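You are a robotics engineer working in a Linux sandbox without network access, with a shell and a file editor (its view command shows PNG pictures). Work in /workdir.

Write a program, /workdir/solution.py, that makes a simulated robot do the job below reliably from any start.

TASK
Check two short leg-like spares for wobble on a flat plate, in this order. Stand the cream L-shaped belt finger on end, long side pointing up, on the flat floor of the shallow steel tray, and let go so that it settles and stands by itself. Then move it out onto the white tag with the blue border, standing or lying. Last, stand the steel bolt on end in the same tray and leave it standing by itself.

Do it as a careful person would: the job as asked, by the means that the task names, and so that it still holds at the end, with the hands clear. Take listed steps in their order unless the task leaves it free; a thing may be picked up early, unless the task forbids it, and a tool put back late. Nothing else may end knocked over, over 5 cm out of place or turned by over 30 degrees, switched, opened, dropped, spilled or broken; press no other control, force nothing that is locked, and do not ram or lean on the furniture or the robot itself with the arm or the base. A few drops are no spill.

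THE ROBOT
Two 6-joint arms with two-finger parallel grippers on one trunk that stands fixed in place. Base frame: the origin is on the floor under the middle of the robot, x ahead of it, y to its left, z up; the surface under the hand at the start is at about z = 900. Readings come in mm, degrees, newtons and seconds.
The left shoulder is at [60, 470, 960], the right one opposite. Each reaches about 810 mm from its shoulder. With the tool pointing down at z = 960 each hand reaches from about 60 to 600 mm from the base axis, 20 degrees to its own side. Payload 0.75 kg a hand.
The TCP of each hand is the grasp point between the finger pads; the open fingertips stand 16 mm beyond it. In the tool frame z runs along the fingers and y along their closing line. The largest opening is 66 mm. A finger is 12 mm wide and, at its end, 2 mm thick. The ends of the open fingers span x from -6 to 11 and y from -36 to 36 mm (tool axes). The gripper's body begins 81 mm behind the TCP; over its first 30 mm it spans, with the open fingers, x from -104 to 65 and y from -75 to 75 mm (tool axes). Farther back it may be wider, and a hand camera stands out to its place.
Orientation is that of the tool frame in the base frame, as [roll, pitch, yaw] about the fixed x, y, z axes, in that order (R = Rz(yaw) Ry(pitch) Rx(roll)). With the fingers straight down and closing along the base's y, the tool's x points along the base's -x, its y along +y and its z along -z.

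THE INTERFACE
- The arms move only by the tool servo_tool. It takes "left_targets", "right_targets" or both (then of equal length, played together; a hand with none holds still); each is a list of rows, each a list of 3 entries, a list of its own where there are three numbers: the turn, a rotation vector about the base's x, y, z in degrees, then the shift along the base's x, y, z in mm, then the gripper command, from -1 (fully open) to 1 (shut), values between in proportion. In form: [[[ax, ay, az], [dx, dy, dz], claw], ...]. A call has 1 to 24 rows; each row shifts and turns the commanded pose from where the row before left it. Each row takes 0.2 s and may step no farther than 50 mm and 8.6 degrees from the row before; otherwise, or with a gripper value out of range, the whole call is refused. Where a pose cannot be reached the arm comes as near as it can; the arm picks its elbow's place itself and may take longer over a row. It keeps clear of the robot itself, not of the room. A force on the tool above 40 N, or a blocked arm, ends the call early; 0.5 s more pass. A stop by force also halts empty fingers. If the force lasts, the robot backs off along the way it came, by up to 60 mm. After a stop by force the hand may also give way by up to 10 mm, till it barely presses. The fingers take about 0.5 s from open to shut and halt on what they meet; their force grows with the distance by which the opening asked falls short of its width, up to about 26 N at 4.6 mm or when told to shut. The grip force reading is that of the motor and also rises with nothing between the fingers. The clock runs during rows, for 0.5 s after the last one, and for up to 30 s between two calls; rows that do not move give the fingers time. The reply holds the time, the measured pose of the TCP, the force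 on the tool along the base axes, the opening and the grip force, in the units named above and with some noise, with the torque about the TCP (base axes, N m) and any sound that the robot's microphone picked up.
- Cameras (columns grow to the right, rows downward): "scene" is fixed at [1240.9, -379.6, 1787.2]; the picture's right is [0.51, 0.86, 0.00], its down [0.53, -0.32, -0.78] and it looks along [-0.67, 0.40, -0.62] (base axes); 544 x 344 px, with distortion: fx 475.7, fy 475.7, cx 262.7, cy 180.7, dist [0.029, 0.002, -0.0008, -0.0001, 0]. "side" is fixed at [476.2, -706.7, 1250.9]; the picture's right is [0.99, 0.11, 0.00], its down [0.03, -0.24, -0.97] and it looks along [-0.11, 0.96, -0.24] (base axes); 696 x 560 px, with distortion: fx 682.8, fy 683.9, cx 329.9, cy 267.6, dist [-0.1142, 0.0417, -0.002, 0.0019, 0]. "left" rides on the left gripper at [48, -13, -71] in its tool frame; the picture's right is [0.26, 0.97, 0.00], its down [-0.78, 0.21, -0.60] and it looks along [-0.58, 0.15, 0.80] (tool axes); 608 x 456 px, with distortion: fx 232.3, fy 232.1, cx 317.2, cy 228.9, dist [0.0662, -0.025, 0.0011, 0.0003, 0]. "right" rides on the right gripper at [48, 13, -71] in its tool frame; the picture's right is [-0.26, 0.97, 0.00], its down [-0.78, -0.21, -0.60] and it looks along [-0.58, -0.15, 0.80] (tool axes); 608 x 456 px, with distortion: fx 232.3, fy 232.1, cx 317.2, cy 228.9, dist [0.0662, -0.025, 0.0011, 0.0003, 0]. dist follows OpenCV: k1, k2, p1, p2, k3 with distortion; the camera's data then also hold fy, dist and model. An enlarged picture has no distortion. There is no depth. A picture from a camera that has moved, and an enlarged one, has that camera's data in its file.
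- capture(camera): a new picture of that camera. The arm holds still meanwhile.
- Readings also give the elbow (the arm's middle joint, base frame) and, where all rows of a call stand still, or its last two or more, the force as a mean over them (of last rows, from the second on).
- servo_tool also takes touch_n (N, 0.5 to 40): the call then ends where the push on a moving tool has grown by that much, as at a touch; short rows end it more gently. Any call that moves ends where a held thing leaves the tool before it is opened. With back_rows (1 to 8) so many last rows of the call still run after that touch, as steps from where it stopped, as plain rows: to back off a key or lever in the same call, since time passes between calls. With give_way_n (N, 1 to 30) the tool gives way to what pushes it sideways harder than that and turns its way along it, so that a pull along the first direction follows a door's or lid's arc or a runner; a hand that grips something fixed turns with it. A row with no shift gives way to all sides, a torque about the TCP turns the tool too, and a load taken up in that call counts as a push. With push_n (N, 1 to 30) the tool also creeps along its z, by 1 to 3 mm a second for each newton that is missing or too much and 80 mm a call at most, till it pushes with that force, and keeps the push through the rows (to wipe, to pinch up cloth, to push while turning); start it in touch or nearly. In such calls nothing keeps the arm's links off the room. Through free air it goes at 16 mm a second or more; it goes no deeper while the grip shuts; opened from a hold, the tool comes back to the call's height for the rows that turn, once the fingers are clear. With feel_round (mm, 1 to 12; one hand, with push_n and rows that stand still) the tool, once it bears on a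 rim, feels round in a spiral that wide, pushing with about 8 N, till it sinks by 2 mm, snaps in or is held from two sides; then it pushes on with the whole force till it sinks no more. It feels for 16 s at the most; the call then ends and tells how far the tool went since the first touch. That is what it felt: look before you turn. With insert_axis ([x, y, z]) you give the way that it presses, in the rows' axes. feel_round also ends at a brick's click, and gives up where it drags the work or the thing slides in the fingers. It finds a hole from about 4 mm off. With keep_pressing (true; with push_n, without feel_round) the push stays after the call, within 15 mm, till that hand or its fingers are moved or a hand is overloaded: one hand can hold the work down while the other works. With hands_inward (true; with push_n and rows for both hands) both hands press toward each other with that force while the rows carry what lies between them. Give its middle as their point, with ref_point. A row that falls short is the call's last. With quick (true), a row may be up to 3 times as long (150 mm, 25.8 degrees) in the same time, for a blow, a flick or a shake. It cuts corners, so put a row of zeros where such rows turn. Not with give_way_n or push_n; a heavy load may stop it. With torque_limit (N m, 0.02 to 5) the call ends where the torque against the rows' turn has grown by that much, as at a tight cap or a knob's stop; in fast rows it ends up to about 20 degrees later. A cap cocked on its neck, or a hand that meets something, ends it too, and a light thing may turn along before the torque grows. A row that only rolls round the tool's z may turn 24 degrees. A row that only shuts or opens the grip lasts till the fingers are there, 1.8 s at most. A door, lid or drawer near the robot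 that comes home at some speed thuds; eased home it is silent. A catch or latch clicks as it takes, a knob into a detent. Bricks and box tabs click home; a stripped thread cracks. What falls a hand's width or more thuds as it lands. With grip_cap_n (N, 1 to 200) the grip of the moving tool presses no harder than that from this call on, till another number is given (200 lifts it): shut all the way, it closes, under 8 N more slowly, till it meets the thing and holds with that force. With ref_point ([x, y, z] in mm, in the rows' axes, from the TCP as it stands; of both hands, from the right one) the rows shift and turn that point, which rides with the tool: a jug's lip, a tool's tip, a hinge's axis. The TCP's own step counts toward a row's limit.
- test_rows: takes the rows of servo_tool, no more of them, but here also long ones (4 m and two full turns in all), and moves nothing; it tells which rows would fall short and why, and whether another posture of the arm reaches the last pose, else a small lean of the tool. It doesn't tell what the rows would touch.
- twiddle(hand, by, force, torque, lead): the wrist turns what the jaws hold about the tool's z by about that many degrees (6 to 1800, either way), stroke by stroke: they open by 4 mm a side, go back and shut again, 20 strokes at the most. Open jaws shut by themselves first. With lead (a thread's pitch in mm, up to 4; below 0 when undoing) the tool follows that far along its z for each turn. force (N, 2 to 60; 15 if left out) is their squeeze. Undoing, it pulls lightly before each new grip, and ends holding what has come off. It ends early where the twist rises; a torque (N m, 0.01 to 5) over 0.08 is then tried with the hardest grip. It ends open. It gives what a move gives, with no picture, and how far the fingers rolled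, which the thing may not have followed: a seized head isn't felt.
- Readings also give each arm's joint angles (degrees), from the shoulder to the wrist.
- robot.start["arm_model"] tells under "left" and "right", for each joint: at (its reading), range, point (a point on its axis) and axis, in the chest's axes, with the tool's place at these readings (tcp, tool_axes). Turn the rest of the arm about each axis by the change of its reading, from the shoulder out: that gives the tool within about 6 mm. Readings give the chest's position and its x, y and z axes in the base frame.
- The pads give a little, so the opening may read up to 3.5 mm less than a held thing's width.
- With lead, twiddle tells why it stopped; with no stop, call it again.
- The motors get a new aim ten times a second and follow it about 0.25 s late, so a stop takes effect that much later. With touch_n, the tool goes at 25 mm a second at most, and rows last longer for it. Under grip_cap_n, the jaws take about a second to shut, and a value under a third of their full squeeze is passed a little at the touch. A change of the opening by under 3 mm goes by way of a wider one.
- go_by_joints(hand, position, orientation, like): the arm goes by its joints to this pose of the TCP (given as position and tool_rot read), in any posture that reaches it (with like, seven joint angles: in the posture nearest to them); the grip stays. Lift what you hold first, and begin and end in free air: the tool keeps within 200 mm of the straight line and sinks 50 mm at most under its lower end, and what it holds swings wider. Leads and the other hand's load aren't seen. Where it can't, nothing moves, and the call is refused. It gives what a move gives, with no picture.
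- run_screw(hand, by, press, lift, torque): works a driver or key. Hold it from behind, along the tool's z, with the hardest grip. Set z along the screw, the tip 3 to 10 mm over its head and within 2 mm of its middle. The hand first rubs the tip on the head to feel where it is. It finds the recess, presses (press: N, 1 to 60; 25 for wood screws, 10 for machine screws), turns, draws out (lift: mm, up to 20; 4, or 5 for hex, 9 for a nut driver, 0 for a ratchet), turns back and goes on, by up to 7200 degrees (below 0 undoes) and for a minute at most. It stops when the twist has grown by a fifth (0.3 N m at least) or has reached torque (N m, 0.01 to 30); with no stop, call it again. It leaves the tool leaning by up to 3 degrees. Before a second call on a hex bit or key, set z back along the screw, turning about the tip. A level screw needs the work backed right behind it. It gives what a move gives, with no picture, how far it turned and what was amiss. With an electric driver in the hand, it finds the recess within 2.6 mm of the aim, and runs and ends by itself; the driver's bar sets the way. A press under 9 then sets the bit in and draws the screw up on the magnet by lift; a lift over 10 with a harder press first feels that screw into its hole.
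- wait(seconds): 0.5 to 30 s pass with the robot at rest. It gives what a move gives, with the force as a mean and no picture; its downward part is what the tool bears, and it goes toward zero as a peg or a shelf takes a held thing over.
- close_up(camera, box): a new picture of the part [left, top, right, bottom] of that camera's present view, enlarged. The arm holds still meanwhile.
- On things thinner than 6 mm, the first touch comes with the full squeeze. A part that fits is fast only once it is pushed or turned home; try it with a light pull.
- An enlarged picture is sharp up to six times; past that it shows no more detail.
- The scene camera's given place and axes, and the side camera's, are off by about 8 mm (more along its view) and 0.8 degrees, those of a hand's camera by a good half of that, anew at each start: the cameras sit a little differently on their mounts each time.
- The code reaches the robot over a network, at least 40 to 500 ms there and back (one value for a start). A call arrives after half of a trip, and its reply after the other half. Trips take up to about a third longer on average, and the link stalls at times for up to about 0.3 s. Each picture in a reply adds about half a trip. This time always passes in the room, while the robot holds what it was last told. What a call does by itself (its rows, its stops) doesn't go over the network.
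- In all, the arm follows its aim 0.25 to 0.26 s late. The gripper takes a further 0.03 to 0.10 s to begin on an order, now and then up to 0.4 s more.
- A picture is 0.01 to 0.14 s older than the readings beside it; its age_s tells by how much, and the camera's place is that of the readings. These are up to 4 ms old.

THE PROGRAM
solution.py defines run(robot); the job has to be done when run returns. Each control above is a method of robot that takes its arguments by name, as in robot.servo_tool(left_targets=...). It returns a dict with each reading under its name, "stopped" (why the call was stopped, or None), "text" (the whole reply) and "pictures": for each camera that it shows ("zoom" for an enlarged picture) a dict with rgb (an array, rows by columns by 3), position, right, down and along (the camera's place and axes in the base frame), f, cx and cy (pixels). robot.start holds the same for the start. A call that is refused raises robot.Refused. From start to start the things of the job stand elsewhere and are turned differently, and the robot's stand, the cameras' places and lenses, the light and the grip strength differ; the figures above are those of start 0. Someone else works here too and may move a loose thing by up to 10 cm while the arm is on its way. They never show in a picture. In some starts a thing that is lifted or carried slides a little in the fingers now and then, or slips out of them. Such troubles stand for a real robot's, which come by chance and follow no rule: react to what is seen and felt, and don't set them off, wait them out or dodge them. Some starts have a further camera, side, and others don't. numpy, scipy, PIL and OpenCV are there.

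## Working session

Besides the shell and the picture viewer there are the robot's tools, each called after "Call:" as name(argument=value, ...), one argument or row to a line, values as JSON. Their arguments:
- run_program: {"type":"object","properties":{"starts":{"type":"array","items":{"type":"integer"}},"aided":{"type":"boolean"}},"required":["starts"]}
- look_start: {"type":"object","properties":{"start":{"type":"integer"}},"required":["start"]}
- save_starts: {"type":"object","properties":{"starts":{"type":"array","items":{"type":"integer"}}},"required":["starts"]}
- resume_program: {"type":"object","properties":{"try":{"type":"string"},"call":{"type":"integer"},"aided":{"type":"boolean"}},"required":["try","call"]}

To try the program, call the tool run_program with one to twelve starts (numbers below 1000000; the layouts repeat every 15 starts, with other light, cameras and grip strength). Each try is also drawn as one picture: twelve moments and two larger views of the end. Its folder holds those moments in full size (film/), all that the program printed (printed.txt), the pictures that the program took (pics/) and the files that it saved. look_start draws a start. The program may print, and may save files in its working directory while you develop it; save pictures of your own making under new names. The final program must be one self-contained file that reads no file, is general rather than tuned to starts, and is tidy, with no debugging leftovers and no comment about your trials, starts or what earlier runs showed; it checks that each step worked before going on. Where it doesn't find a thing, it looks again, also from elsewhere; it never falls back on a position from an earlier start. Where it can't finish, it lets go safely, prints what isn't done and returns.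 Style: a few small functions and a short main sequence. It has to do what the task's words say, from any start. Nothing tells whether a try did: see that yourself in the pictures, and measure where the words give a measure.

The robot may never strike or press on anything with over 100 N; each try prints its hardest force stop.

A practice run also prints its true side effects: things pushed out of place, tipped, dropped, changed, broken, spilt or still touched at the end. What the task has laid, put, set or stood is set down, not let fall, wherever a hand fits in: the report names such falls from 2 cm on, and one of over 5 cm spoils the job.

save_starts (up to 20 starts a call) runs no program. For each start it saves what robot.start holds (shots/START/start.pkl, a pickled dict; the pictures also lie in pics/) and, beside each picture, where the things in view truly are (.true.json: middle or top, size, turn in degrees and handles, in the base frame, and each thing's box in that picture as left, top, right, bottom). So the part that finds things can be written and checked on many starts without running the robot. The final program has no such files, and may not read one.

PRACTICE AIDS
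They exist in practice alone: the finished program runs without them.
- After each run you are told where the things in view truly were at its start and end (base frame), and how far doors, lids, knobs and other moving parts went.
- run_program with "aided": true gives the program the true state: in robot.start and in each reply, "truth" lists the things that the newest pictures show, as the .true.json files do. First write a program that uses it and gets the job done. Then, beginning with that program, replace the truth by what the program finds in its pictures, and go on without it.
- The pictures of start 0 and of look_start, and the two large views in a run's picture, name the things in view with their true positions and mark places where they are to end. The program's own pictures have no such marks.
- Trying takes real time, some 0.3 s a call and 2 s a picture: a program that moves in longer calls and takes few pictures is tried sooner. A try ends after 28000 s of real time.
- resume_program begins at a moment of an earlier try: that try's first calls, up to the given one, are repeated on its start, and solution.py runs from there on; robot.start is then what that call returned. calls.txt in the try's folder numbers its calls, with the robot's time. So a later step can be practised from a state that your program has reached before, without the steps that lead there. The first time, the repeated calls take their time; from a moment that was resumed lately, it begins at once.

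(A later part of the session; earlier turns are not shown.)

View /workdir/m_scene.png

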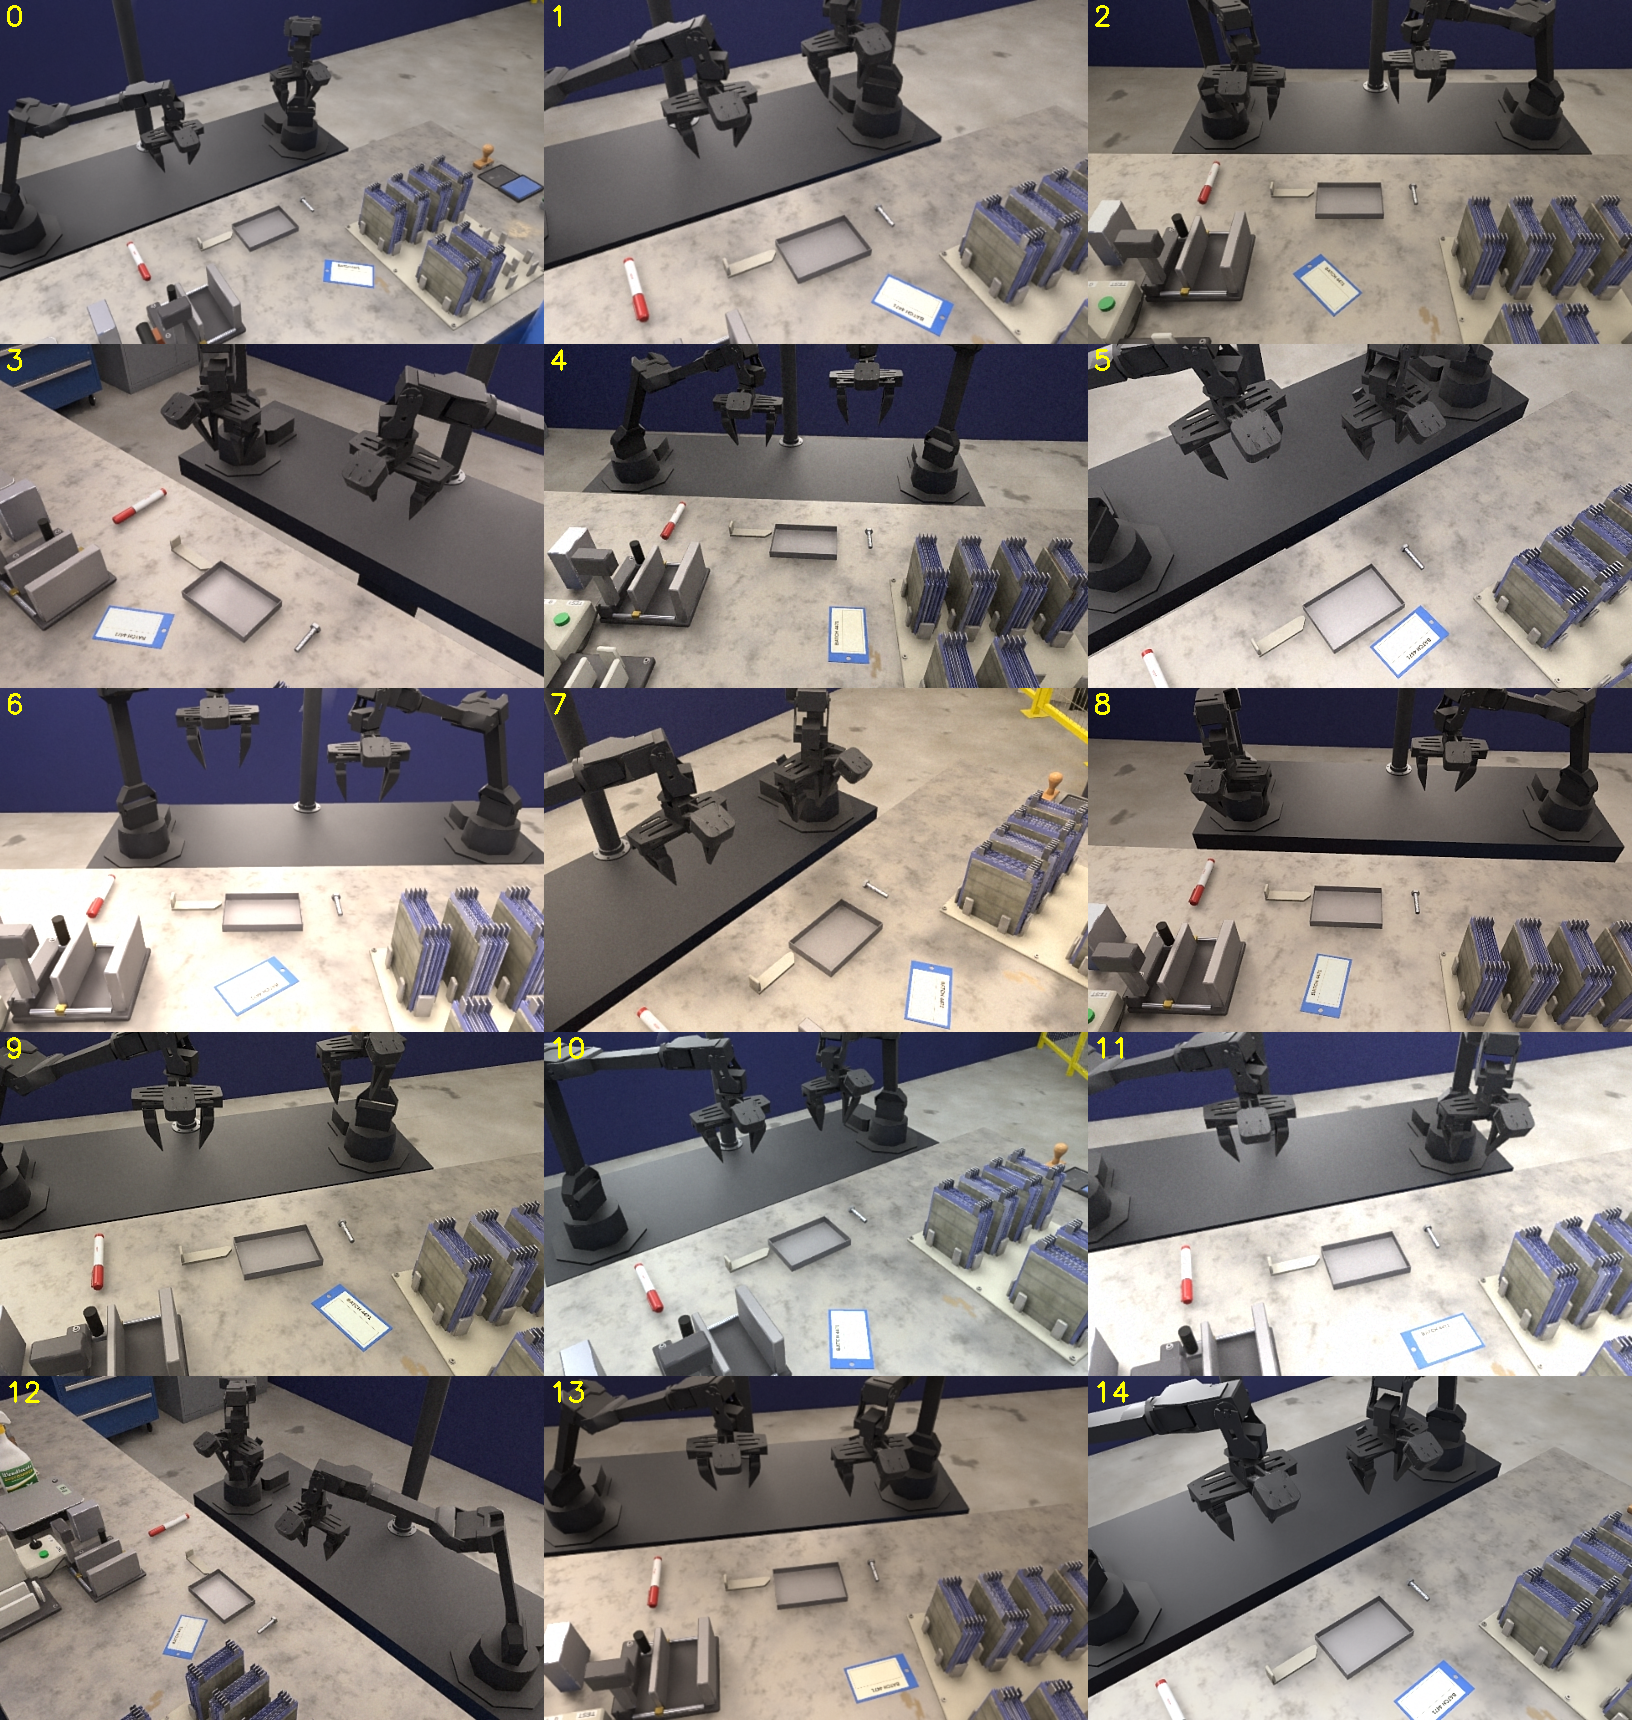

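```bash
cd /workdir; cat > solution.py <<'E'
import numpy as np, pickle
def run(robot):
    print(robot.start.keys())
    tr=robot.start['truth']
    print(tr)
    for cam,box in [('side',[300,380,400,460]),('side',[320,305,410,365]),('side',[300,320,440,430]),('scene',[185,215,245,265]),('scene',[285,185,330,225]),('right',[320,170,430,260]),('left',[260,150,330,215])]:
        r=robot.close_up(camera=cam,box=box)
        p=r['pictures']['zoom']
        print({k:(v.shape if k=='rgb' else v) for k,v in p.items()})
        print(r['text'])
E
```

```text
(no output)
```

Call:
run_program(
  starts=[0],
  aided=true,
)

```text
start 0: the program ran to its end; ended at 2 s after 7 calls; force stops 0; side effects: none; picture: runs/002_start0/film.png
truly, at the start (base frame, mm): spare belt finger middle [412.0, -31.0, 915.0], turned 0.0 degrees; weighing tray inside top [440.0, 100.0, 901.0], turned 0.0 degrees; batch tag middle [674.0, 196.0, 901.0], turned 49.0 degrees; bolt middle [420.0, 250.0, 909.0], turned 0.0 degrees; marker pen middle [380.0, -230.0, 909.0], turned 0.0 degrees; weighing tray middle [440.0, 100.0, 909.0], turned 0.0 degrees; plate group middle [625.0, 330.0, 983.0], turned 0.0 degrees; gauge jaw middle [610.0, -194.0, 952.0], slid to 0.0 (shut 27.0, open 0.0); plate group middle [625.0, 405.0, 983.0], turned 0.0 degrees; plate group middle [625.0, 480.0, 983.0], turned 0.0 degrees; setting block middle [570.0, -355.0, 950.0], turned 0.0 degrees
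truly, at the end (base frame, mm): spare belt finger middle [412.0, -31.0, 915.0], turned 0.0 degrees; weighing tray inside top [440.0, 100.0, 901.0], turned 0.0 degrees; batch tag middle [674.0, 196.0, 901.0], turned 49.0 degrees; bolt middle [420.0, 250.0, 909.0], turned 0.0 degrees; marker pen middle [380.0, -230.0, 909.0], turned 0.0 degrees; weighing tray middle [440.0, 100.0, 909.0], turned 0.0 degrees; plate group middle [625.0, 330.0, 983.0], turned 0.0 degrees; gauge jaw middle [610.0, -194.0, 952.0], slid to 0.0 (shut 27.0, open 0.0); plate group middle [625.0, 405.0, 983.0], turned 0.0 degrees; plate group middle [625.0, 480.0, 983.0], turned 0.0 degrees; setting block middle [570.0, -355.0, 950.0], turned 0.0 degrees
truly, parts that move: gauge jaw slides from 27 (shut) to 0 (open) mm: 0 at the start, 0 to 0 on the way, 0 at the end
tre': [625.0, 405.0, 983.0], 'size': [118.0, 38.0, 151.0], 'yaw': 0.0, 'tilt': 0, 'foot_top_z': [908.0, 1059.0]}, {'name': 'plate group', 'centre': [625.0, 480.0, 983.0], 'size': [118.0, 38.0, 151.0], 'yaw': 0.0, 'tilt': 0, 'foot_top_z': [908.0, 1059.0]}, {'name': 'setting block', 'centre': [570.0, -355.0, 950.0], 'size': [80.0, 38.0, 100.0], 'yaw': 0.0, 'tilt': 0, 'foot_top_z': [900.0, 1000.0]}]
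{'position': array([ 476.2, -706.7, 1250.9]), 'right': array([0.9937, 0.1123, 0.    ]), 'down': array([ 0.0275, -0.2429, -0.9697]), 'along': array([-0.1089,  0.9635, -0.2445]), 'f': 4696.7, 'cx': 208.8, 'cy': -775.2, 'age_s': 0.038, 'rgb': (562, 696, 3)}
6.88 times; it has an f, cx and cy of its own
{'position': array([ 476.2, -706.7, 1250.9]), 'right': array([0.9937, 0.1123, 0.    ]), 'down': array([ 0.0275, -0.2429, -0.9697]), 'along': array([-0.1089,  0.9635, -0.2445]), 'f': 5260.3, 'cx': 76.8, 'cy': -239.3, 'age_s': 0.055, 'rgb': (562, 696, 3)}
7.70 times; it has an f, cx and cy of its own
{'position': array([ 476.2, -706.7, 1250.9]), 'right': array([0.9937, 0.1123, 0.    ]), 'down': array([ 0.0275, -0.2429, -0.9697]), 'along': array([-0.1089,  0.9635, -0.2445]), 'f': 3363.3, 'cx': 148.7, 'cy': -251.6, 'age_s': 0.053, 'rgb': (562, 696, 3)}
4.93 times; it has an f, cx and cy of its own
{'position': array([1240.9, -379.6, 1787.2]), 'right': array([0.512, 0.859, 0.   ]), 'down': array([ 0.5328, -0.3176, -0.7844]), 'along': array([-0.6738,  0.4017, -0.6202]), 'f': 3286.8, 'cx': 601.1, 'cy': -236.8, 'age_s': 0.036, 'rgb': (346, 544, 3)}
6.91 times; it has an f, cx and cy of its own
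{'position': array([1240.9, -379.6, 1787.2]), 'right': array([0.512, 0.859, 0.   ]), 'down': array([ 0.5328, -0.3176, -0.7844]), 'along': array([-0.6738,  0.4017, -0.6202]), 'f': 4117.1, 'cx': -115.5, 'cy': -37.6, 'age_s': 0.054, 'rgb': (346, 544, 3)}
8.65 times; it has an f, cx and cy of its own
{'position': array([ 234. ,  -54.1, 1155.8]), 'right': array([ 0.2553,  0.9668, -0.0104]), 'down': array([ 0.7803, -0.1997,  0.5925]), 'along': array([ 0.5708, -0.1593, -0.8054]), 'f': 1175.6, 'cx': 15.4, 'cy': 297.1, 'age_s': 0.041, 'rgb': (454, 608, 3)}
5.06 times; it has an f, cx and cy of its own
{'position': array([ 260.3,  270.8, 1240.8]), 'right': array([-0.2546,  0.967 ,  0.0077]), 'down': array([0.7812, 0.201 , 0.5911]), 'along': array([ 0.57  ,  0.1565, -0.8065]), 'f': 1633.2, 'cx': 459.1, 'cy': 551.9, 'age_s': 0.045, 'rgb': (454, 608, 3)}
7.03 times; it has an f, cx and cy of its own
```

```bash
cd /workdir; ls -R runs/002_start0 | head -50; cat runs/002_start0/calls.txt; cat > mont.py <<'E'
import cv2,numpy as np,sys
def mont(files,out,cols=3,w=608,h=456,labels=None):
    ims=[]
    for i,f in enumerate(files):
        im=cv2.imread(f) if isinstance(f,str) else f
        s=min(w/im.shape[1],h/im.shape[0]); im=cv2.resize(im,None,fx=s,fy=s,interpolation=cv2.INTER_AREA if s<1 else cv2.INTER_CUBIC)
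        c=np.zeros((h,w,3),np.uint8); c[:min(h,im.shape[0]),:min(w,im.shape[1])]=im[:h,:w]
        t=labels[i] if labels else (f.split('/')[-1][:-4] if isinstance(f,str) else str(i))
        cv2.putText(c,t,(5,18),0,0.55,(0,255,255),2)
        ims.append(c)
    while len(ims)%cols: ims.append(np.zeros((h,w,3),np.uint8))
    cv2.imwrite(out,np.vstack([np.hstack(ims[i:i+cols]) for i in range(0,len(ims),cols)]))
if __name__=='__main__':
    import os
    mont(sys.argv[2:],sys.argv[1],cols=int(os.environ.get('C',3)),w=int(os.environ.get('W',608)),h=int(os.environ.get('H',456)))
E
python3 mont.py m.png runs/002_start0/pics/*zoom*.png
```

```text
runs/002_start0:
calls.txt
film
film.png
pics
printed.txt
solution.py

runs/002_start0/film:
00_0s.png
01_0s.png
02_0s.png
03_0s.png
04_0s.png
05_0s.png
06_2s.png
07_2s.png
08_2s.png
09_2s.png
10_2s.png
11_2s.png

runs/002_start0/pics:
000_left.json
000_left.png
000_right.json
000_right.png
000_scene.json
000_scene.png
000_side.json
000_side.png
001_zoom.json
001_zoom.png
002_zoom.json
002_zoom.png
003_zoom.json
003_zoom.png
004_zoom.json
004_zoom.png
005_zoom.json
005_zoom.png
006_zoom.json
006_zoom.png
007_zoom.json
007_zoom.png
1 0.1 s close_up
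2 0.4 s close_up
3 0.6 s close_up
4 0.9 s close_up
5 1.1 s close_up
6 1.3 s close_up
7 1.6 s close_up
```

View /workdir/m.png

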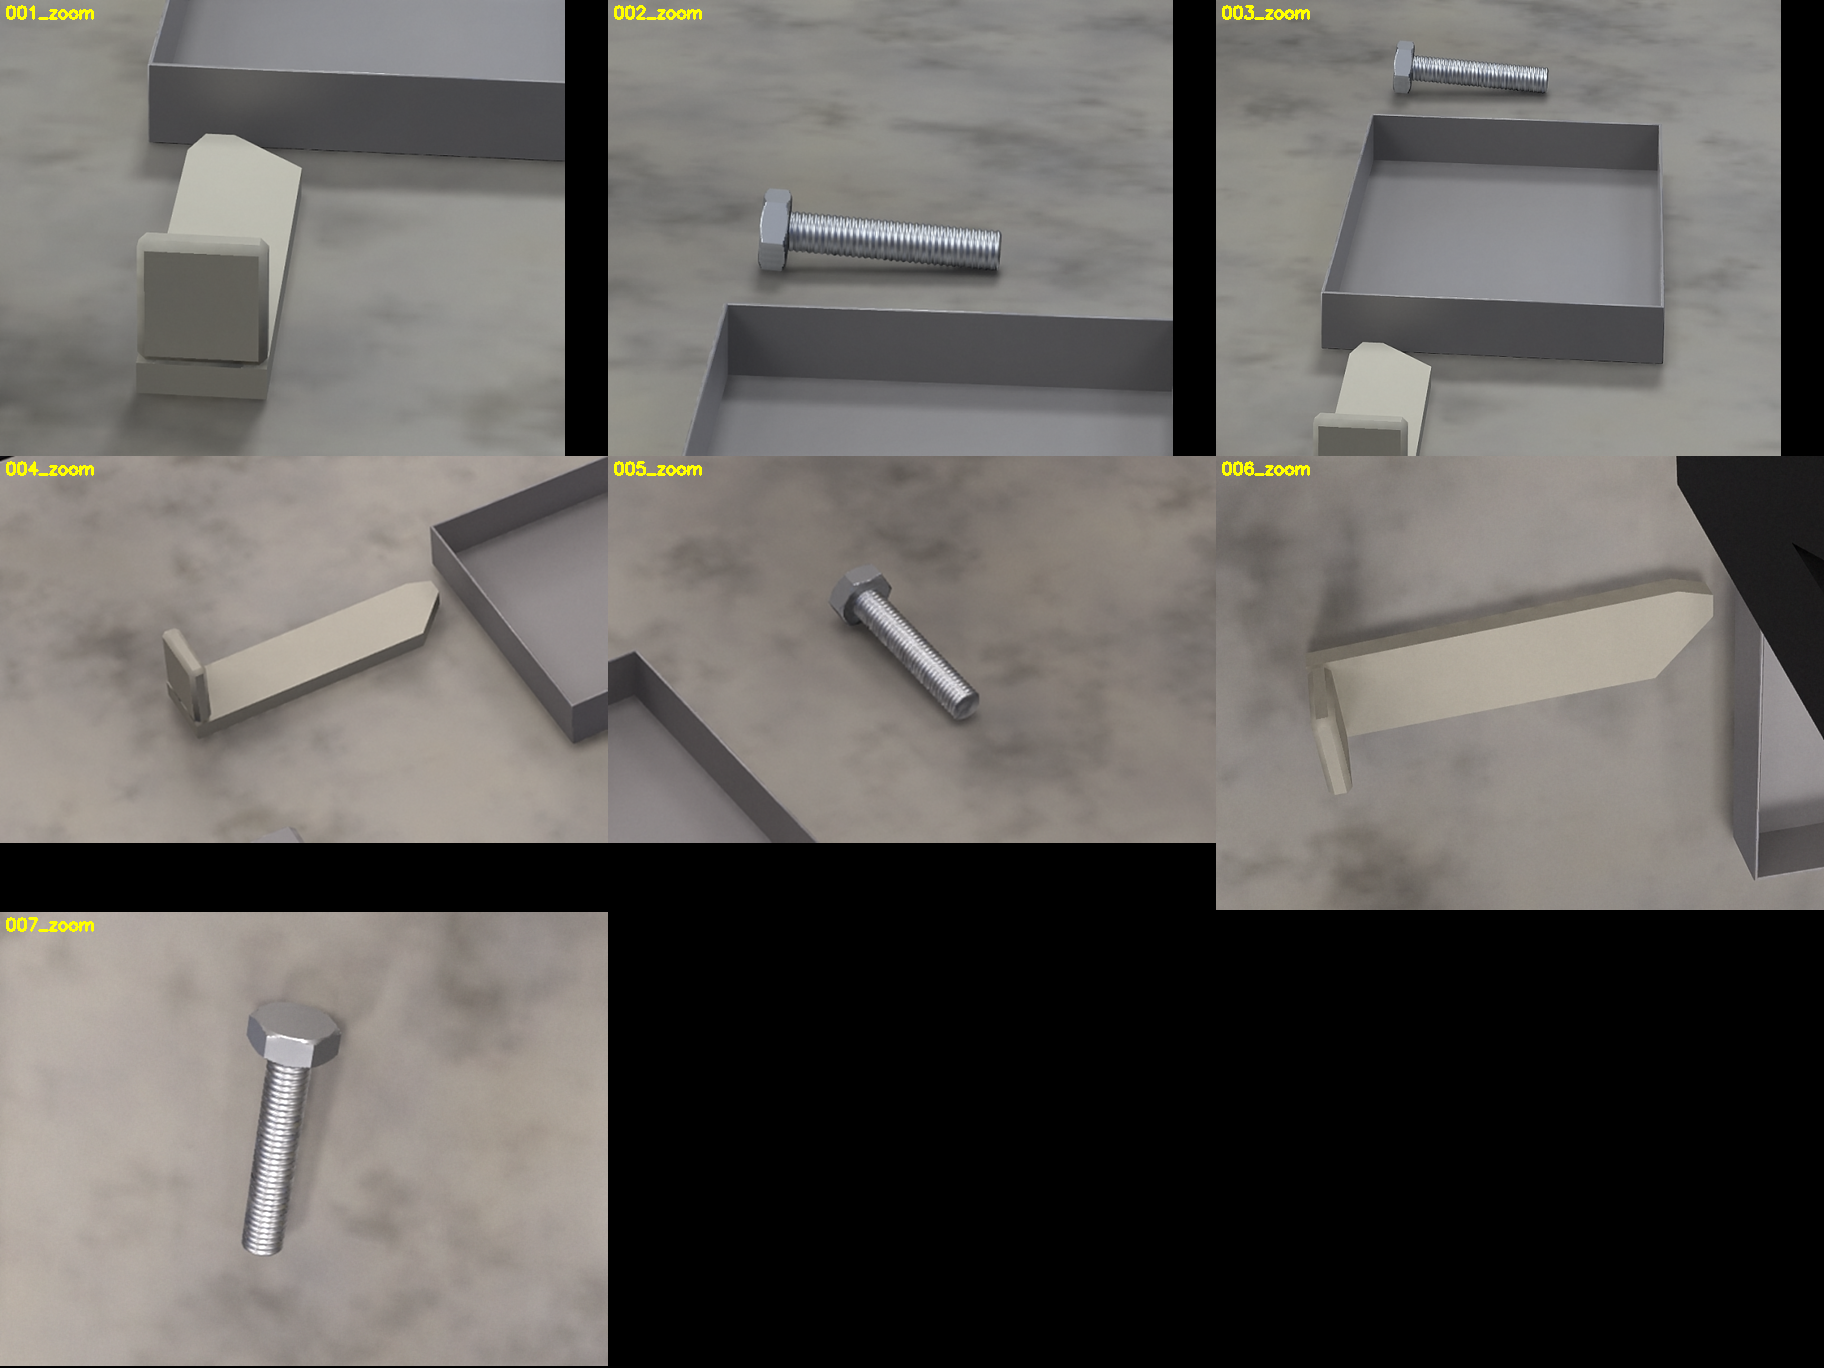

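```bash
cd /workdir; cat > solution.py <<'E'
import numpy as np, time
def run(robot):
    def show(tag,r,t0):
        print(tag, 'real %.1f'%(time.time()-t0), 't',r['time'], r['left_position'], r['left_tool_rot'], r['left_contact_force'], r['left_finger_gap'], r['left_gripper_force'], r['stopped'], list(r.get('pictures',{})))
    def go(tag,rows,**k):
        t0=time.time(); r=robot.servo_tool(left_targets=rows,**k); show(tag,r,t0); return r
    Z=[0,0,0]
    r=go('still',[[Z,Z,-1]]); print(r['text']); print(r.keys())
    go('still',[[Z,Z,-1]])
    go('down100',[[Z,[0,0,-25],-1]]*4)
    go('still',[[Z,Z,-1]])
    go('still',[[Z,Z,-1]]*3)
    go('x100',[[Z,[25,-25,0],-1]]*4)
    go('still',[[Z,Z,-1]])
    for i in range(5): go('up2',[[Z,[0,0,2],-1]])
    for i in range(5): go('dn2',[[Z,[0,0,-2],-1]])
    for i in range(4): go('x2',[[Z,[2,0,0],-1]])
    for i in range(4): go('-x2',[[Z,[-2,0,0],-1]])
    for i in range(3): go('ry1',[[[0,1,0],Z,-1]])
    for i in range(3): go('ry-1',[[[0,-1,0],Z,-1]])
    for g in (-0.5,0,0.5,1):
        go('grip%s'%g,[[Z,Z,g]])
        t0=time.time(); r=robot.capture(camera='left'); print(time.time()-t0, r.keys())
    r=robot.test_rows(left_targets=[[Z,[400,0,0],-1]]); print(r)
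    r=robot.wait(seconds=1); print(r['text'])
E
```

```text
(no output)
```

Call:
run_program(
  starts=[0],
)

```text
start 0: the program ran to its end; ended at 36 s after 41 calls; force stops 0; side effects: none; picture: runs/003_start0/film.png
truly, at the start (base frame, mm): spare belt finger middle [412.0, -31.0, 915.0], turned 0.0 degrees; weighing tray inside top [440.0, 100.0, 901.0], turned 0.0 degrees; batch tag middle [674.0, 196.0, 901.0], turned 49.0 degrees; bolt middle [420.0, 250.0, 909.0], turned 0.0 degrees; marker pen middle [380.0, -230.0, 909.0], turned 0.0 degrees; weighing tray middle [440.0, 100.0, 909.0], turned 0.0 degrees; plate group middle [625.0, 330.0, 983.0], turned 0.0 degrees; gauge jaw middle [610.0, -194.0, 952.0], slid to 0.0 (shut 27.0, open 0.0); plate group middle [625.0, 405.0, 983.0], turned 0.0 degrees; plate group middle [625.0, 480.0, 983.0], turned 0.0 degrees; setting block middle [570.0, -355.0, 950.0], turned 0.0 degrees
truly, at the end (base frame, mm): spare belt finger middle [412.0, -31.0, 915.0], turned 0.0 degrees; weighing tray inside top [440.0, 100.0, 901.0], turned 0.0 degrees; batch tag middle [674.0, 196.0, 901.0], turned 49.0 degrees; bolt middle [420.0, 250.0, 909.0], turned 0.0 degrees; weighing tray middle [440.0, 100.0, 909.0], turned 0.0 degrees; marker pen middle [380.0, -230.0, 909.0], turned 0.0 degrees; plate group middle [625.0, 330.0, 983.0], turned 0.0 degrees; plate group middle [625.0, 405.0, 983.0], turned 0.0 degrees; gauge jaw middle [610.0, -194.0, 952.0], slid to 0.0 (shut 27.0, open 0.0); plate group middle [625.0, 480.0, 983.0], turned 0.0 degrees; setting block middle [570.0, -355.0, 950.0], turned 0.0 degrees; torn plate group middle [625.0, 555.0, 983.0], turned 0.0 degrees
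truly, parts that move: gauge jaw slides from 27 (shut) to 0 (open) mm: 0 at the start, 0 to 0 on the way, 0 at the end; top bench drawer slides from 0 (shut) to 380 (open) mm: 0 at the start, 0 to 0 on the way, 0 at the end
3 [409.6, 182.9, 1064.7] [179.5, -0.6, 179.9] [12.5, -8.6, 8.7] 66.0 0.1 None []
ry1 real 0.7 t 24.1 [407.1, 183.7, 1066.6] [179.3, -1.4, 179.8] [-16.4, 12.4, -11.1] 66.0 0.1 None []
ry1 real 0.7 t 25.0 [406.6, 183.6, 1068.3] [179.8, -2.1, 179.9] [-17.8, 14.7, -12.7] 66.0 0.0 None []
ry1 real 1.0 t 25.9 [405.9, 184.4, 1068.5] [179.5, -3.2, -180.0] [-18.9, 14.5, -12.5] 66.0 0.0 None []
ry-1 real 1.0 t 26.7 [408.0, 183.3, 1067.1] [179.8, -2.9, -179.9] [8.5, -7.2, 9.5] 66.0 0.1 None []
ry-1 real 1.9 t 27.8 [409.2, 182.8, 1061.9] [179.4, -2.3, 180.0] [12.3, -10.0, 7.9] 66.0 0.0 None []
ry-1 real 0.8 t 28.7 [410.9, 182.2, 1060.5] [179.0, -1.5, 180.0] [15.6, -13.2, 9.1] 66.0 0.0 None []
grip-0.5 real 1.3 t 30.2 [410.3, 181.7, 1059.8] [178.9, -1.4, 179.9] [15.7, -12.1, 9.8] 50.0 0.0 None []
1.4201664924621582 dict_keys(['stopped', 'text', 'taken', 'pictures'])
grip0 real 0.9 t 31.5 [410.1, 181.6, 1059.6] [178.9, -1.4, 179.9] [17.0, -13.9, 8.5] 33.0 0.0 None []
1.308471918106079 dict_keys(['stopped', 'text', 'taken', 'pictures'])
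grip0.5 real 1.4 t 32.8 [409.9, 181.6, 1059.4] [178.9, -1.5, 179.9] [15.8, -14.0, 8.7] 17.0 0.1 None []
1.7803294658660889 dict_keys(['stopped', 'text', 'taken', 'pictures'])
grip1 real 1.5 t 34.1 [409.8, 181.5, 1059.3] [178.9, -1.5, 179.9] [15.6, -13.1, 8.6] 0.0 20.7 None []
1.3748953342437744 dict_keys(['stopped', 'text', 'taken', 'pictures'])
{'stopped': None, 'text': 'left hand would fall short: row 1 (row 1: the arm is stretched; short by 314.0 mm and 0.0 degrees; no clear posture reaches the last pose from here)', 'left hand would fall short': 'row 1 (row 1: the arm is stretched; short by 314.0 mm and 0.0 degrees; no clear posture reaches the last pose from here)', 'pictures': {}}
time: 36.1
left_position: [409.6, 181.7, 1059.2]
left_tool_rot: [178.9, -1.5, 179.9]
left_contact_force: [13.5, -11.7, 7.2]
left_mean force: [14.85, -12.38, 7.84]
left_moment: [0.27, 0.18, 0.01]
left_finger_gap: 0.0
left_gripper_force: 20.9
left_joint angles: [39.4, 20.8, 0.0, 61.6, 0.2, 99.5, 39.3]
left_elbow: [185.2, 367.2, 1219.0]
right_position: [282.0, -68.1, 1086.0]
right_tool_rot: [-179.5, -0.3, -180.0]
right_contact_force: [0.9, 0.7, 0.1]
right_mean force: [0.26, 0.33, 0.43]
right_moment: [0.0, -0.01, 0.05]
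right_finger_gap: 66.0
right_gripper_force: 0.1
right_joint angles: [61.1, 22.5, 0.0, 53.7, 0.1, 104.3, 61.0]
right_elbow: [142.1, -321.2, 1214.0]
chest position: [0.1, 0.1, 959.9]
chest axes: [[1.0, 0.0, 0.0], [0.0, 1.0, 0.0], [0.0, 0.0, 1.0]]
```

```bash
cd /workdir; d=$(ls -d runs/* | tail -1); cat $d/printed.txt | cut -c1-900; ls $d/pics | head -30
```

```text
still real 1.0 t 0.9 [308.6, 282.6, 1168.9] [179.7, -0.4, 179.9] [-1.1, 1.7, -2.1] 66.0 0.0 None []
time: 0.9
left_position: [308.6, 282.6, 1168.9]
left_tool_rot: [179.7, -0.4, 179.9]
left_contact_force: [-1.1, 1.7, -2.1]
left_mean force: [-0.94, 1.39, -2.16]
left_moment: [-0.06, 0.1, -0.01]
left_finger_gap: 66.0
left_gripper_force: 0.0
left_joint angles: [37.0, -5.2, 0.0, 74.9, 0.1, 110.9, 36.8]
left_elbow: [86.1, 451.1, 1264.1]
right_position: [282.1, -68.4, 1085.8]
right_tool_rot: [-179.4, -0.4, 180.0]
right_contact_force: [1.6, 2.6, 2.2]
right_mean force: [1.41, 1.89, 2.1]
right_moment: [-0.25, 0.16, -0.01]
right_finger_gap: 66.0
right_gripper_force: 0.1
right_joint angles: [61.1, 22.5, 0.0, 53.7, 0.1, 104.5, 61.0]
right_elbow: [142.1, -321.2, 1214.0]
left joints allow a turn about the tool's z of: [210.0, -130.0]
chest position: [0.1, 0.1, 959.9]
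chest axes: [[1.0, 0.0, 0.0], [0.0, 1.0, 0.0], [0.0, 0.0, 1.0]]
dict_keys(['stopped', 'text', 'time', 'left_position', 'left_tool_rot', 'left_contact_force', 'left_mean force', 'left_moment', 'left_finger_gap', 'left_gripper_force', 'left_joint angles', 'left_elbow', 'right_position', 'right_tool_rot', 'right_contact_force', 'right_mean force', 'right_moment', 'right_finger_gap', 'right_gripper_force', 'right_joint angles', 'right_elbow', "left joints allow a turn about the tool's z of", 'chest position', 'chest axes', 'pictures'])
still real 1.0 t 1.7 [308.7, 282.6, 1168.9] [179.7, -0.4, 179.9] [-1.1, 1.5, -2.2] 66.0 0.0 None []
down100 real 1.7 t 3.2 [311.0, 279.5, 1064.5] [179.2, -1.1, 179.8] [13.9, -9.6, 7.4] 66.0 0.1 None []
still real 0.9 t 4.0 [310.6, 279.7, 1063.2] [179.2, -1.1, 179.8] [12.7, -7.9, 5.7] 66.0 0.0 None []
still real 1.4 t 5.3 [310.4, 279.9, 1063.1] [179.2, -1.1, 179.8] [10.8, -8.3, 3.8] 66.0 0.1 None []
x100 real 1.9 t 6.7 [405.5, 186.0, 1066.0] [179.7, -0.4, 179.8] [-16.6, 13.2, -10.2] 66.0 0.1 None []
still real 0.7 t 7.6 [406.9, 185.0, 1065.7] [179.7, -0.3, 179.8] [-16.3, 13.1, -10.2] 66.0 0.1 None []
up2 real 0.7 t 8.5 [406.5, 185.4, 1067.1] [179.7, -0.4, 179.8] [-16.5, 15.2, -12.2] 66.0 0.0 None []
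up2 real 0.8 t 9.3 [406.4, 185.3, 1069.1] [179.6, -0.4, 179.8] [-16.3, 14.4, -11.5] 66.0 0.2 None []
up2 real 0.7 t 10.2 [406.6, 185.1, 1072.0] [179.7, -0.3, 179.8] [-15.2, 13.7, -10.4] 66.0 0.1 None []
up2 real 0.9 t 11.0 [405.4, 184.8, 1074.6] [179.7, -0.4, 179.8] [-17.5, 15.1, -12.1] 66.0 0.2 None []
up2 real 1.5 t 11.9 [406.0, 184.1, 1076.7] [179.7, -0.3, 179.8] [-18.0, 15.3, -12.0] 66.0 0.2 None []
dn2 real 1.0 t 12.8 [406.5, 183.7, 1076.7] [179.8, -0.2, 179.8] [6.2, -4.9, 7.8] 66.0 0.1 None []
dn2 real 1.1 t 13.6 [406.6, 183.8, 1074.0] [179.7, -0.3, 179.8] [7.7, -6.2, 8.1] 66.0 0.2 None []
dn2 real 0.9 t 14.5 [407.1, 183.4, 1072.4] [179.8, -0.2, 179.8] [7.4, -5.7, 9.0] 66.0 0.1 None []
dn2 real 1.2 t 15.4 [407.2, 183.4, 1069.8] [179.8, -0.2, 179.8] [8.5, -5.5, 8.6] 66.0 0.0 None []
dn2 real 1.0 t 16.2 [407.1, 183.1, 1068.2] [179.8, -0.3, 179.8] [8.2, -6.4, 8.9] 66.0 0.1 None []
x2 real 1.6 t 17.1 [407.1, 183.1, 1067.9] [179.7, -0.3, 179.8] [1.9, -2.7, 5.0] 66.0 0.1 None []
x2 real 1.0 t 18.0 [408.0, 184.0, 1067.9] [179.7, -0.3, -180.0] [-12.7, 9.9, -6.1] 66.0 0.0 None []
x2 real 1.1 t 19.0 [410.4, 184.5, 1067.5] [179.7, -0.3, 179.9] [-18.8, 13.9, -12.0] 66.0 0.1 None []
x2 real 0.9 t 19.8 [412.6, 184.8, 1067.7] [179.7, -0.3, 179.9] [-17.9, 13.9, -12.1] 66.0 0.0 None []
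-x2 real 0.7 t 20.7 [412.8, 184.8, 1067.8] [179.7, -0.3, 179.9] [-12.7, 9.7, -8.2] 66.0 0.1 None []
-x2 real 0.8 t 21.6 [412.1, 183.8, 1067.7] [179.7, -0.3, 179.8] [2.3, -1.0, 3.3] 66.0 0.1 None []
-x2 real 1.6 t 22.4 [411.1, 183.4, 1067.0] [179.7, -0.4, 179.8] [9.3, -6.6, 8.1] 66.0 0.1 None []
-x2 real 1.0 t 23.3 [409.6, 182.9, 1064.7] [179.5, -0.6, 179.9] [12.5, -8.6, 8.7] 66.0 0.1 None []
ry1 real 0.7 t 24.1 [407.1, 183.7, 1066.6] [179.3, -1.4, 179.8] [-16.4, 12.4, -11.1] 66.0 0.1 None []
ry1 real 0.7 t 25.0 [406.6, 183.6, 1068.3] [179.8, -2.1, 179.9] [-17.8, 14.7, -12.7] 66.0 0.0 None []
ry1 real 1.0 t 25.9 [405.9, 184.4, 1068.5] [179.5, -3.2, -180.0] [-18.9, 14.5, -12.5] 66.0 0.0 None []
ry-1 real 1.0 t 26.7 [408.0, 183.3, 1067.1] [179.8, -2.9, -179.9] [8.5, -7.2, 9.5] 66.0 0.1 None []
ry-1 real 1.9 t 27.8 [409.2, 182.8, 1061.9] [179.4, -2.3, 180.0] [12.3, -10.0, 7.9] 66.0 0.0 None []
ry-1 real 0.8 t 28.7 [410.9, 182.2, 1060.5] [179.0, -1.5, 180.0] [15.6, -13.2, 9.1] 66.0 0.0 None []
grip-0.5 real 1.3 t 30.2 [410.3, 181.7, 1059.8] [178.9, -1.4, 179.9] [15.7, -12.1, 9.8] 50.0 0.0 None []
1.4201664924621582 dict_keys(['stopped', 'text', 'taken', 'pictures'])
grip0 real 0.9 t 31.5 [410.1, 181.6, 1059.6] [178.9, -1.4, 179.9] [17.0, -13.9, 8.5] 33.0 0.0 None []
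1.308471918106079 dict_keys(['stopped', 'text', 'taken', 'pictures'])
grip0.5 real 1.4 t 32.8 [409.9, 181.6, 1059.4] [178.9, -1.5, 179.9] [15.8, -14.0, 8.7] 17.0 0.1 None []
1.7803294658660889 dict_keys(['stopped', 'text', 'taken', 'pictures'])
grip1 real 1.5 t 34.1 [409.8, 181.5, 1059.3] [178.9, -1.5, 179.9] [15.6, -13.1, 8.6] 0.0 20.7 None []
1.3748953342437744 dict_keys(['stopped', 'text', 'taken', 'pictures'])
{'stopped': None, 'text': 'left hand would fall short: row 1 (row 1: the arm is stretched; short by 314.0 mm and 0.0 degrees; no clear posture reaches the last pose from here)', 'left hand would fall short': 'row 1 (row 1: the arm is stretched; short by 314.0 mm and 0.0 degrees; no clear posture reaches the last pose from here)', 'pictures': {}}
time: 36.1
left_position: [409.6, 181.7, 1059.2]
left_tool_rot: [178.9, -1.5, 179.9]
left_contact_force: [13.5, -11.7, 7.2]
left_mean force: [14.85, -12.38, 7.84]
left_moment: [0.27, 0.18, 0.01]
left_finger_gap: 0.0
left_gripper_force: 20.9
left_joint angles: [39.4, 20.8, 0.0, 61.6, 0.2, 99.5, 39.3]
left_elbow: [185.2, 367.2, 1219.0]
right_position: [282.0, -68.1, 1086.0]
right_tool_rot: [-179.5, -0.3, -180.0]
right_contact_force: [0.9, 0.7, 0.1]
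right_mean force: [0.26, 0.33, 0.43]
right_moment: [0.0, -0.01, 0.05]
right_finger_gap: 66.0
right_gripper_force: 0.1
right_joint angles: [61.1, 22.5, 0.0, 53.7, 0.1, 104.3, 61.0]
right_elbow: [142.1, -321.2, 1214.0]
chest position: [0.1, 0.1, 959.9]
chest axes: [[1.0, 0.0, 0.0], [0.0, 1.0, 0.0], [0.0, 0.0, 1.0]]
000_left.json
000_left.png
000_right.json
000_right.png
000_scene.json
000_scene.png
000_side.json
000_side.png
038_left.json
038_left.png
040_left.json
040_left.png
043_left.json
043_left.png
045_left.json
045_left.png
```

```bash
mkdir -p /workdir/dev; cd /workdir; cat > dev/kin0.py <<'E'
import numpy as np, pickle, time
from scipy.spatial.transform import Rotation as Rot
UP=np.array([0,0,1.])
def rot(axis,deg): return Rot.from_rotvec(np.asarray(axis,float)*np.radians(deg)).as_matrix()
def frame(R=np.eye(3),p=(0,0,0)):
    T=np.eye(4);T[:3,:3]=R;T[:3,3]=p;return T
X,Y,Z=np.eye(3)
R0=np.array([[0,0,1.],[0,1,0],[-1,0,0]])
L1,L2,L3,OFF=305.94,300.,200.,11.31
LO=np.array([-175,-104,2,-175,-105,-175.]);HI=np.array([175,70,178,175,126,175.])
def shoulder(h): return np.array([60,470. if h=='left' else -470.,960])
def fk(h,q):
    s=-1 if h=='left' else 1
    W=rot(Z,s*q[0]); F=W@rot(Y,q[1]+q[2]-90)
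    R=F@rot(X,s*q[3])@rot(Y,q[4])@rot(X,s*q[5])@R0
    return frame(R,shoulder(h)+W@rot(Y,q[1]+OFF)@Z*L1+F@X*L2+R[:,2]*L3)
def ik(h,T):
    s=-1 if h=='left' else 1
    w=T[:3,3]-T[:3,2]*L3-shoulder(h); d=np.linalg.norm(w)
    if d>L1+L2-0.1: return []
    yaw=np.degrees(np.arctan2(w[1],w[0])); el=np.degrees(np.arcsin(w[2]/d))
    a=np.degrees(np.arccos((L1**2+d*d-L2**2)/(2*L1*d))); b=np.degrees(np.arccos((L2**2+d*d-L1**2)/(2*L2*d)))
    q1=90-el-a-OFF; pitch=b-el
    M=(rot(Z,yaw)@rot(Y,pitch)).T@T[:3,:3]@R0.T
    out=[]
    for g in (1,-1):
        q4=np.degrees(np.arctan2(g*M[1,0],-g*M[2,0])); q6=np.degrees(np.arctan2(g*M[0,1],g*M[0,2]))
        out.append(np.array([s*yaw,q1,pitch+90-q1,s*q4,g*np.degrees(np.arccos(np.clip(M[0,0],-1,1))),s*q6]))
    return out
def ok(q): return np.all(q>LO+2) and np.all(q<HI-2)
def ikn(h,T,q0):
    c=[q for q in ik(h,T) if ok(q)]
    return min(c,key=lambda q:np.abs(q-q0).sum()) if c else None
def tool(p,yaw,tilt):
    """tilt>0: fingers point forward along yaw, camera side down"""
    return frame(rot(Z,yaw)@rot(Y,90-tilt)@R0,p)
class Arm:
    def __init__(s,robot,h,log):
        s.robot,s.h,s.log=robot,h,log; s.read(robot.start); s.cmd=s.T.copy(); s.claw=-1
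    def read(s,r):
        h=s.h; s.T=frame(Rot.from_euler('xyz',r[h+'_tool_rot'],degrees=True).as_matrix(),r[h+'_position'])
        s.q=np.delete(r[h+'_joint angles'],2); s.gap=r[h+'_finger_gap']; s.F=np.array(r[h+'_contact_force']); s.M=np.array(r[h+'_moment']); s.r=r
    def play(s,Ts,tag='',**k):
        for i in range(0,len(Ts),24):
            rows=[]
            for T in Ts[i:i+24]:
                rows.append([Rot.from_matrix(T[:3,:3]@s.cmd[:3,:3].T).as_rotvec(degrees=True).tolist(),(T[:3,3]-s.cmd[:3,3]).tolist(),s.claw]); s.cmd=T
            r=s.robot.servo_tool(**{s.h+'_targets':rows},**k); s.read(r)
            s.log.append(dict(kind='move',tag=tag,h=s.h,cmd=s.cmd.copy(),T=s.T,q=s.q,F=s.F,M=s.M,gap=s.gap,stopped=r['stopped'],t=r['time'],truth=r.get('truth')))
            if r['stopped']: print('STOP',tag,r['stopped'])
        return r
    def joints(s,q,tag=''):
        q0=ikn(s.h,s.cmd,s.q); n=1
        while True:
            Ts=[fk(s.h,q0+(q-q0)*i/n) for i in range(n+1)]
            if all(np.linalg.norm(a[:3,3]-b[:3,3])<35 and Rot.from_matrix(a[:3,:3].T@b[:3,:3]).magnitude()<np.radians(8) for a,b in zip(Ts,Ts[1:])): break
            n+=1
        return s.play(Ts[1:],tag)
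    def goto(s,T,tag=''): return s.joints(ikn(s.h,T,s.q),tag)
    def line(s,T,step=25,tag='',**k):
        v=Rot.from_matrix(T[:3,:3]@s.cmd[:3,:3].T).as_rotvec(); d=T[:3,3]-s.cmd[:3,3]
        n=int(max(1,np.ceil(np.linalg.norm(d)/step),np.ceil(np.degrees(np.linalg.norm(v))/7)))
        return s.play([frame(Rot.from_rotvec(v*i/n).as_matrix()@s.cmd[:3,:3],s.cmd[:3,3]+d*i/n) for i in range(1,n+1)],tag,**k)
    def shift(s,d,**k): return s.line(frame(s.cmd[:3,:3],s.cmd[:3,3]+d),**k)
    def grip(s,gap,**k):
        s.claw=1-gap/33; return s.play([s.cmd],'grip',**k)
    def snap(s,tag='',cam=None,box=None):
        cam=cam or s.h
        r=s.robot.capture(camera=cam) if box is None else s.robot.close_up(camera=cam,box=box)
        p=r['pictures'][cam if box is None else 'zoom']
        s.log.append(dict(kind='pic',tag=tag,h=s.h,cam=cam,pic=p,T=s.T,q=s.q,gap=s.gap,truth=r.get('truth'))); return p
def thing(tr,n): return next(t for t in tr if t['name']==n)
E
python3 - <<'E'
import sys; sys.path.insert(0,'/workdir/dev')
from kin0 import *
for s in (0,3,8):
    st=pickle.load(open(f'/workdir/shots/{s}/start.pkl','rb'))
    for h in('left','right'):
        q=np.delete(st['arm_model'][h]['at'],2); T=fk(h,q)
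        print(np.round(T[:3,3]-st[h+'_position'],1),np.round(Rot.from_matrix(T[:3,:3]).as_euler('xyz',degrees=True),1),st[h+'_tool_rot'],np.round(ik(h,T)[0]-q,3), st['chest position'])
q=np.array([20,10,70,50,40,-60.])
print(ik('left',fk('left',q)),ik('right',fk('right',q)))
E
cat > dev/exp2.py <<'E'
def run(robot):
    log=[]
    tr=robot.start['truth']; c=np.array(thing(tr,'weighing tray')['centre'])
    for h in ('left','right'):
        a=Arm(robot,h,log); sg=1 if h=='left' else -1
        if h=='left':
            o=Arm(robot,'right',log); o.goto(tool([250,-400,1150],20,0))
        else: a=o
        d=c-shoulder(h); az=np.degrees(np.arctan2(d[1],d[0]))
        for dyaw,tilt,back,hh in [(0,0,90,130),(0,30,130,110),(25*sg,45,150,110),(-25*sg,45,150,110),(25*sg,30,150,170),(-130*sg,-25,0,110),(-90*sg,-15,60,110),(0,0,200,160)]:
            T=tool(c-rot(Z,az+(dyaw if tilt>0 else 0))@X*back+Z*hh,az+dyaw,tilt)
            q=ikn(h,T,a.q)
            if q is None: print('no',h,dyaw,tilt); continue
            a.joints(q,'pose'); a.play([a.cmd]*2,'still'); a.snap('%s %d %d'%(h,dyaw,tilt))
            print(h,np.round(q,1),np.round(a.q-q,1),np.round(a.T[:3,3]-T[:3,3],1))
        a.goto(tool([250,400*sg,1150],-20*sg,0))
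    pickle.dump(log,open('log.pkl','wb'))
E
cat dev/kin0.py dev/exp2.py > solution.py
```

```text
[ 0.3 -0.3 -0.3] [179.7  -0.5 179.8] [179.7, -0.5, 179.9] [ 0.  0. -0.  0.  0.  0.] [0.1, 0.1, 959.9]
[-0.1  0.6 -0.3] [-179.4   -0.4 -179.9] [-179.4, -0.4, 180.0] [ 0.  0.  0. -0.  0.  0.] [0.1, 0.1, 959.9]
[ 0.2 -0.3 -0.4] [179.4  -0.5 179.8] [179.4, -0.4, 179.9] [ 0.  0.  0.  0. -0.  0.] [-0.2, -0.1, 960.1]
[ 0.3  0.4 -0.4] [-179.6   -0.3 -179.9] [-179.6, -0.3, -179.9] [ 0. -0.  0.  0.  0.  0.] [-0.2, -0.1, 960.1]
[-0.  -0.5 -0.4] [179.2  -0.4 179.9] [179.2, -0.3, 180.0] [ 0. -0.  0. -0.  0.  0.] [-0.1, -0.2, 960.1]
[ 0.6 -0.  -0.3] [-179.7   -0.6 -179.9] [-179.7, -0.6, -179.9] [-0.  0.  0.  0. -0. -0.] [-0.1, -0.2, 960.1]
[array([ 20.,  10.,  70.,  50.,  40., -60.]), array([  20.,   10.,   70., -130.,  -40.,  120.])] [array([ 20.,  10.,  70.,  50.,  40., -60.]), array([  20.,   10.,   70., -130.,  -40.,  120.])]
```

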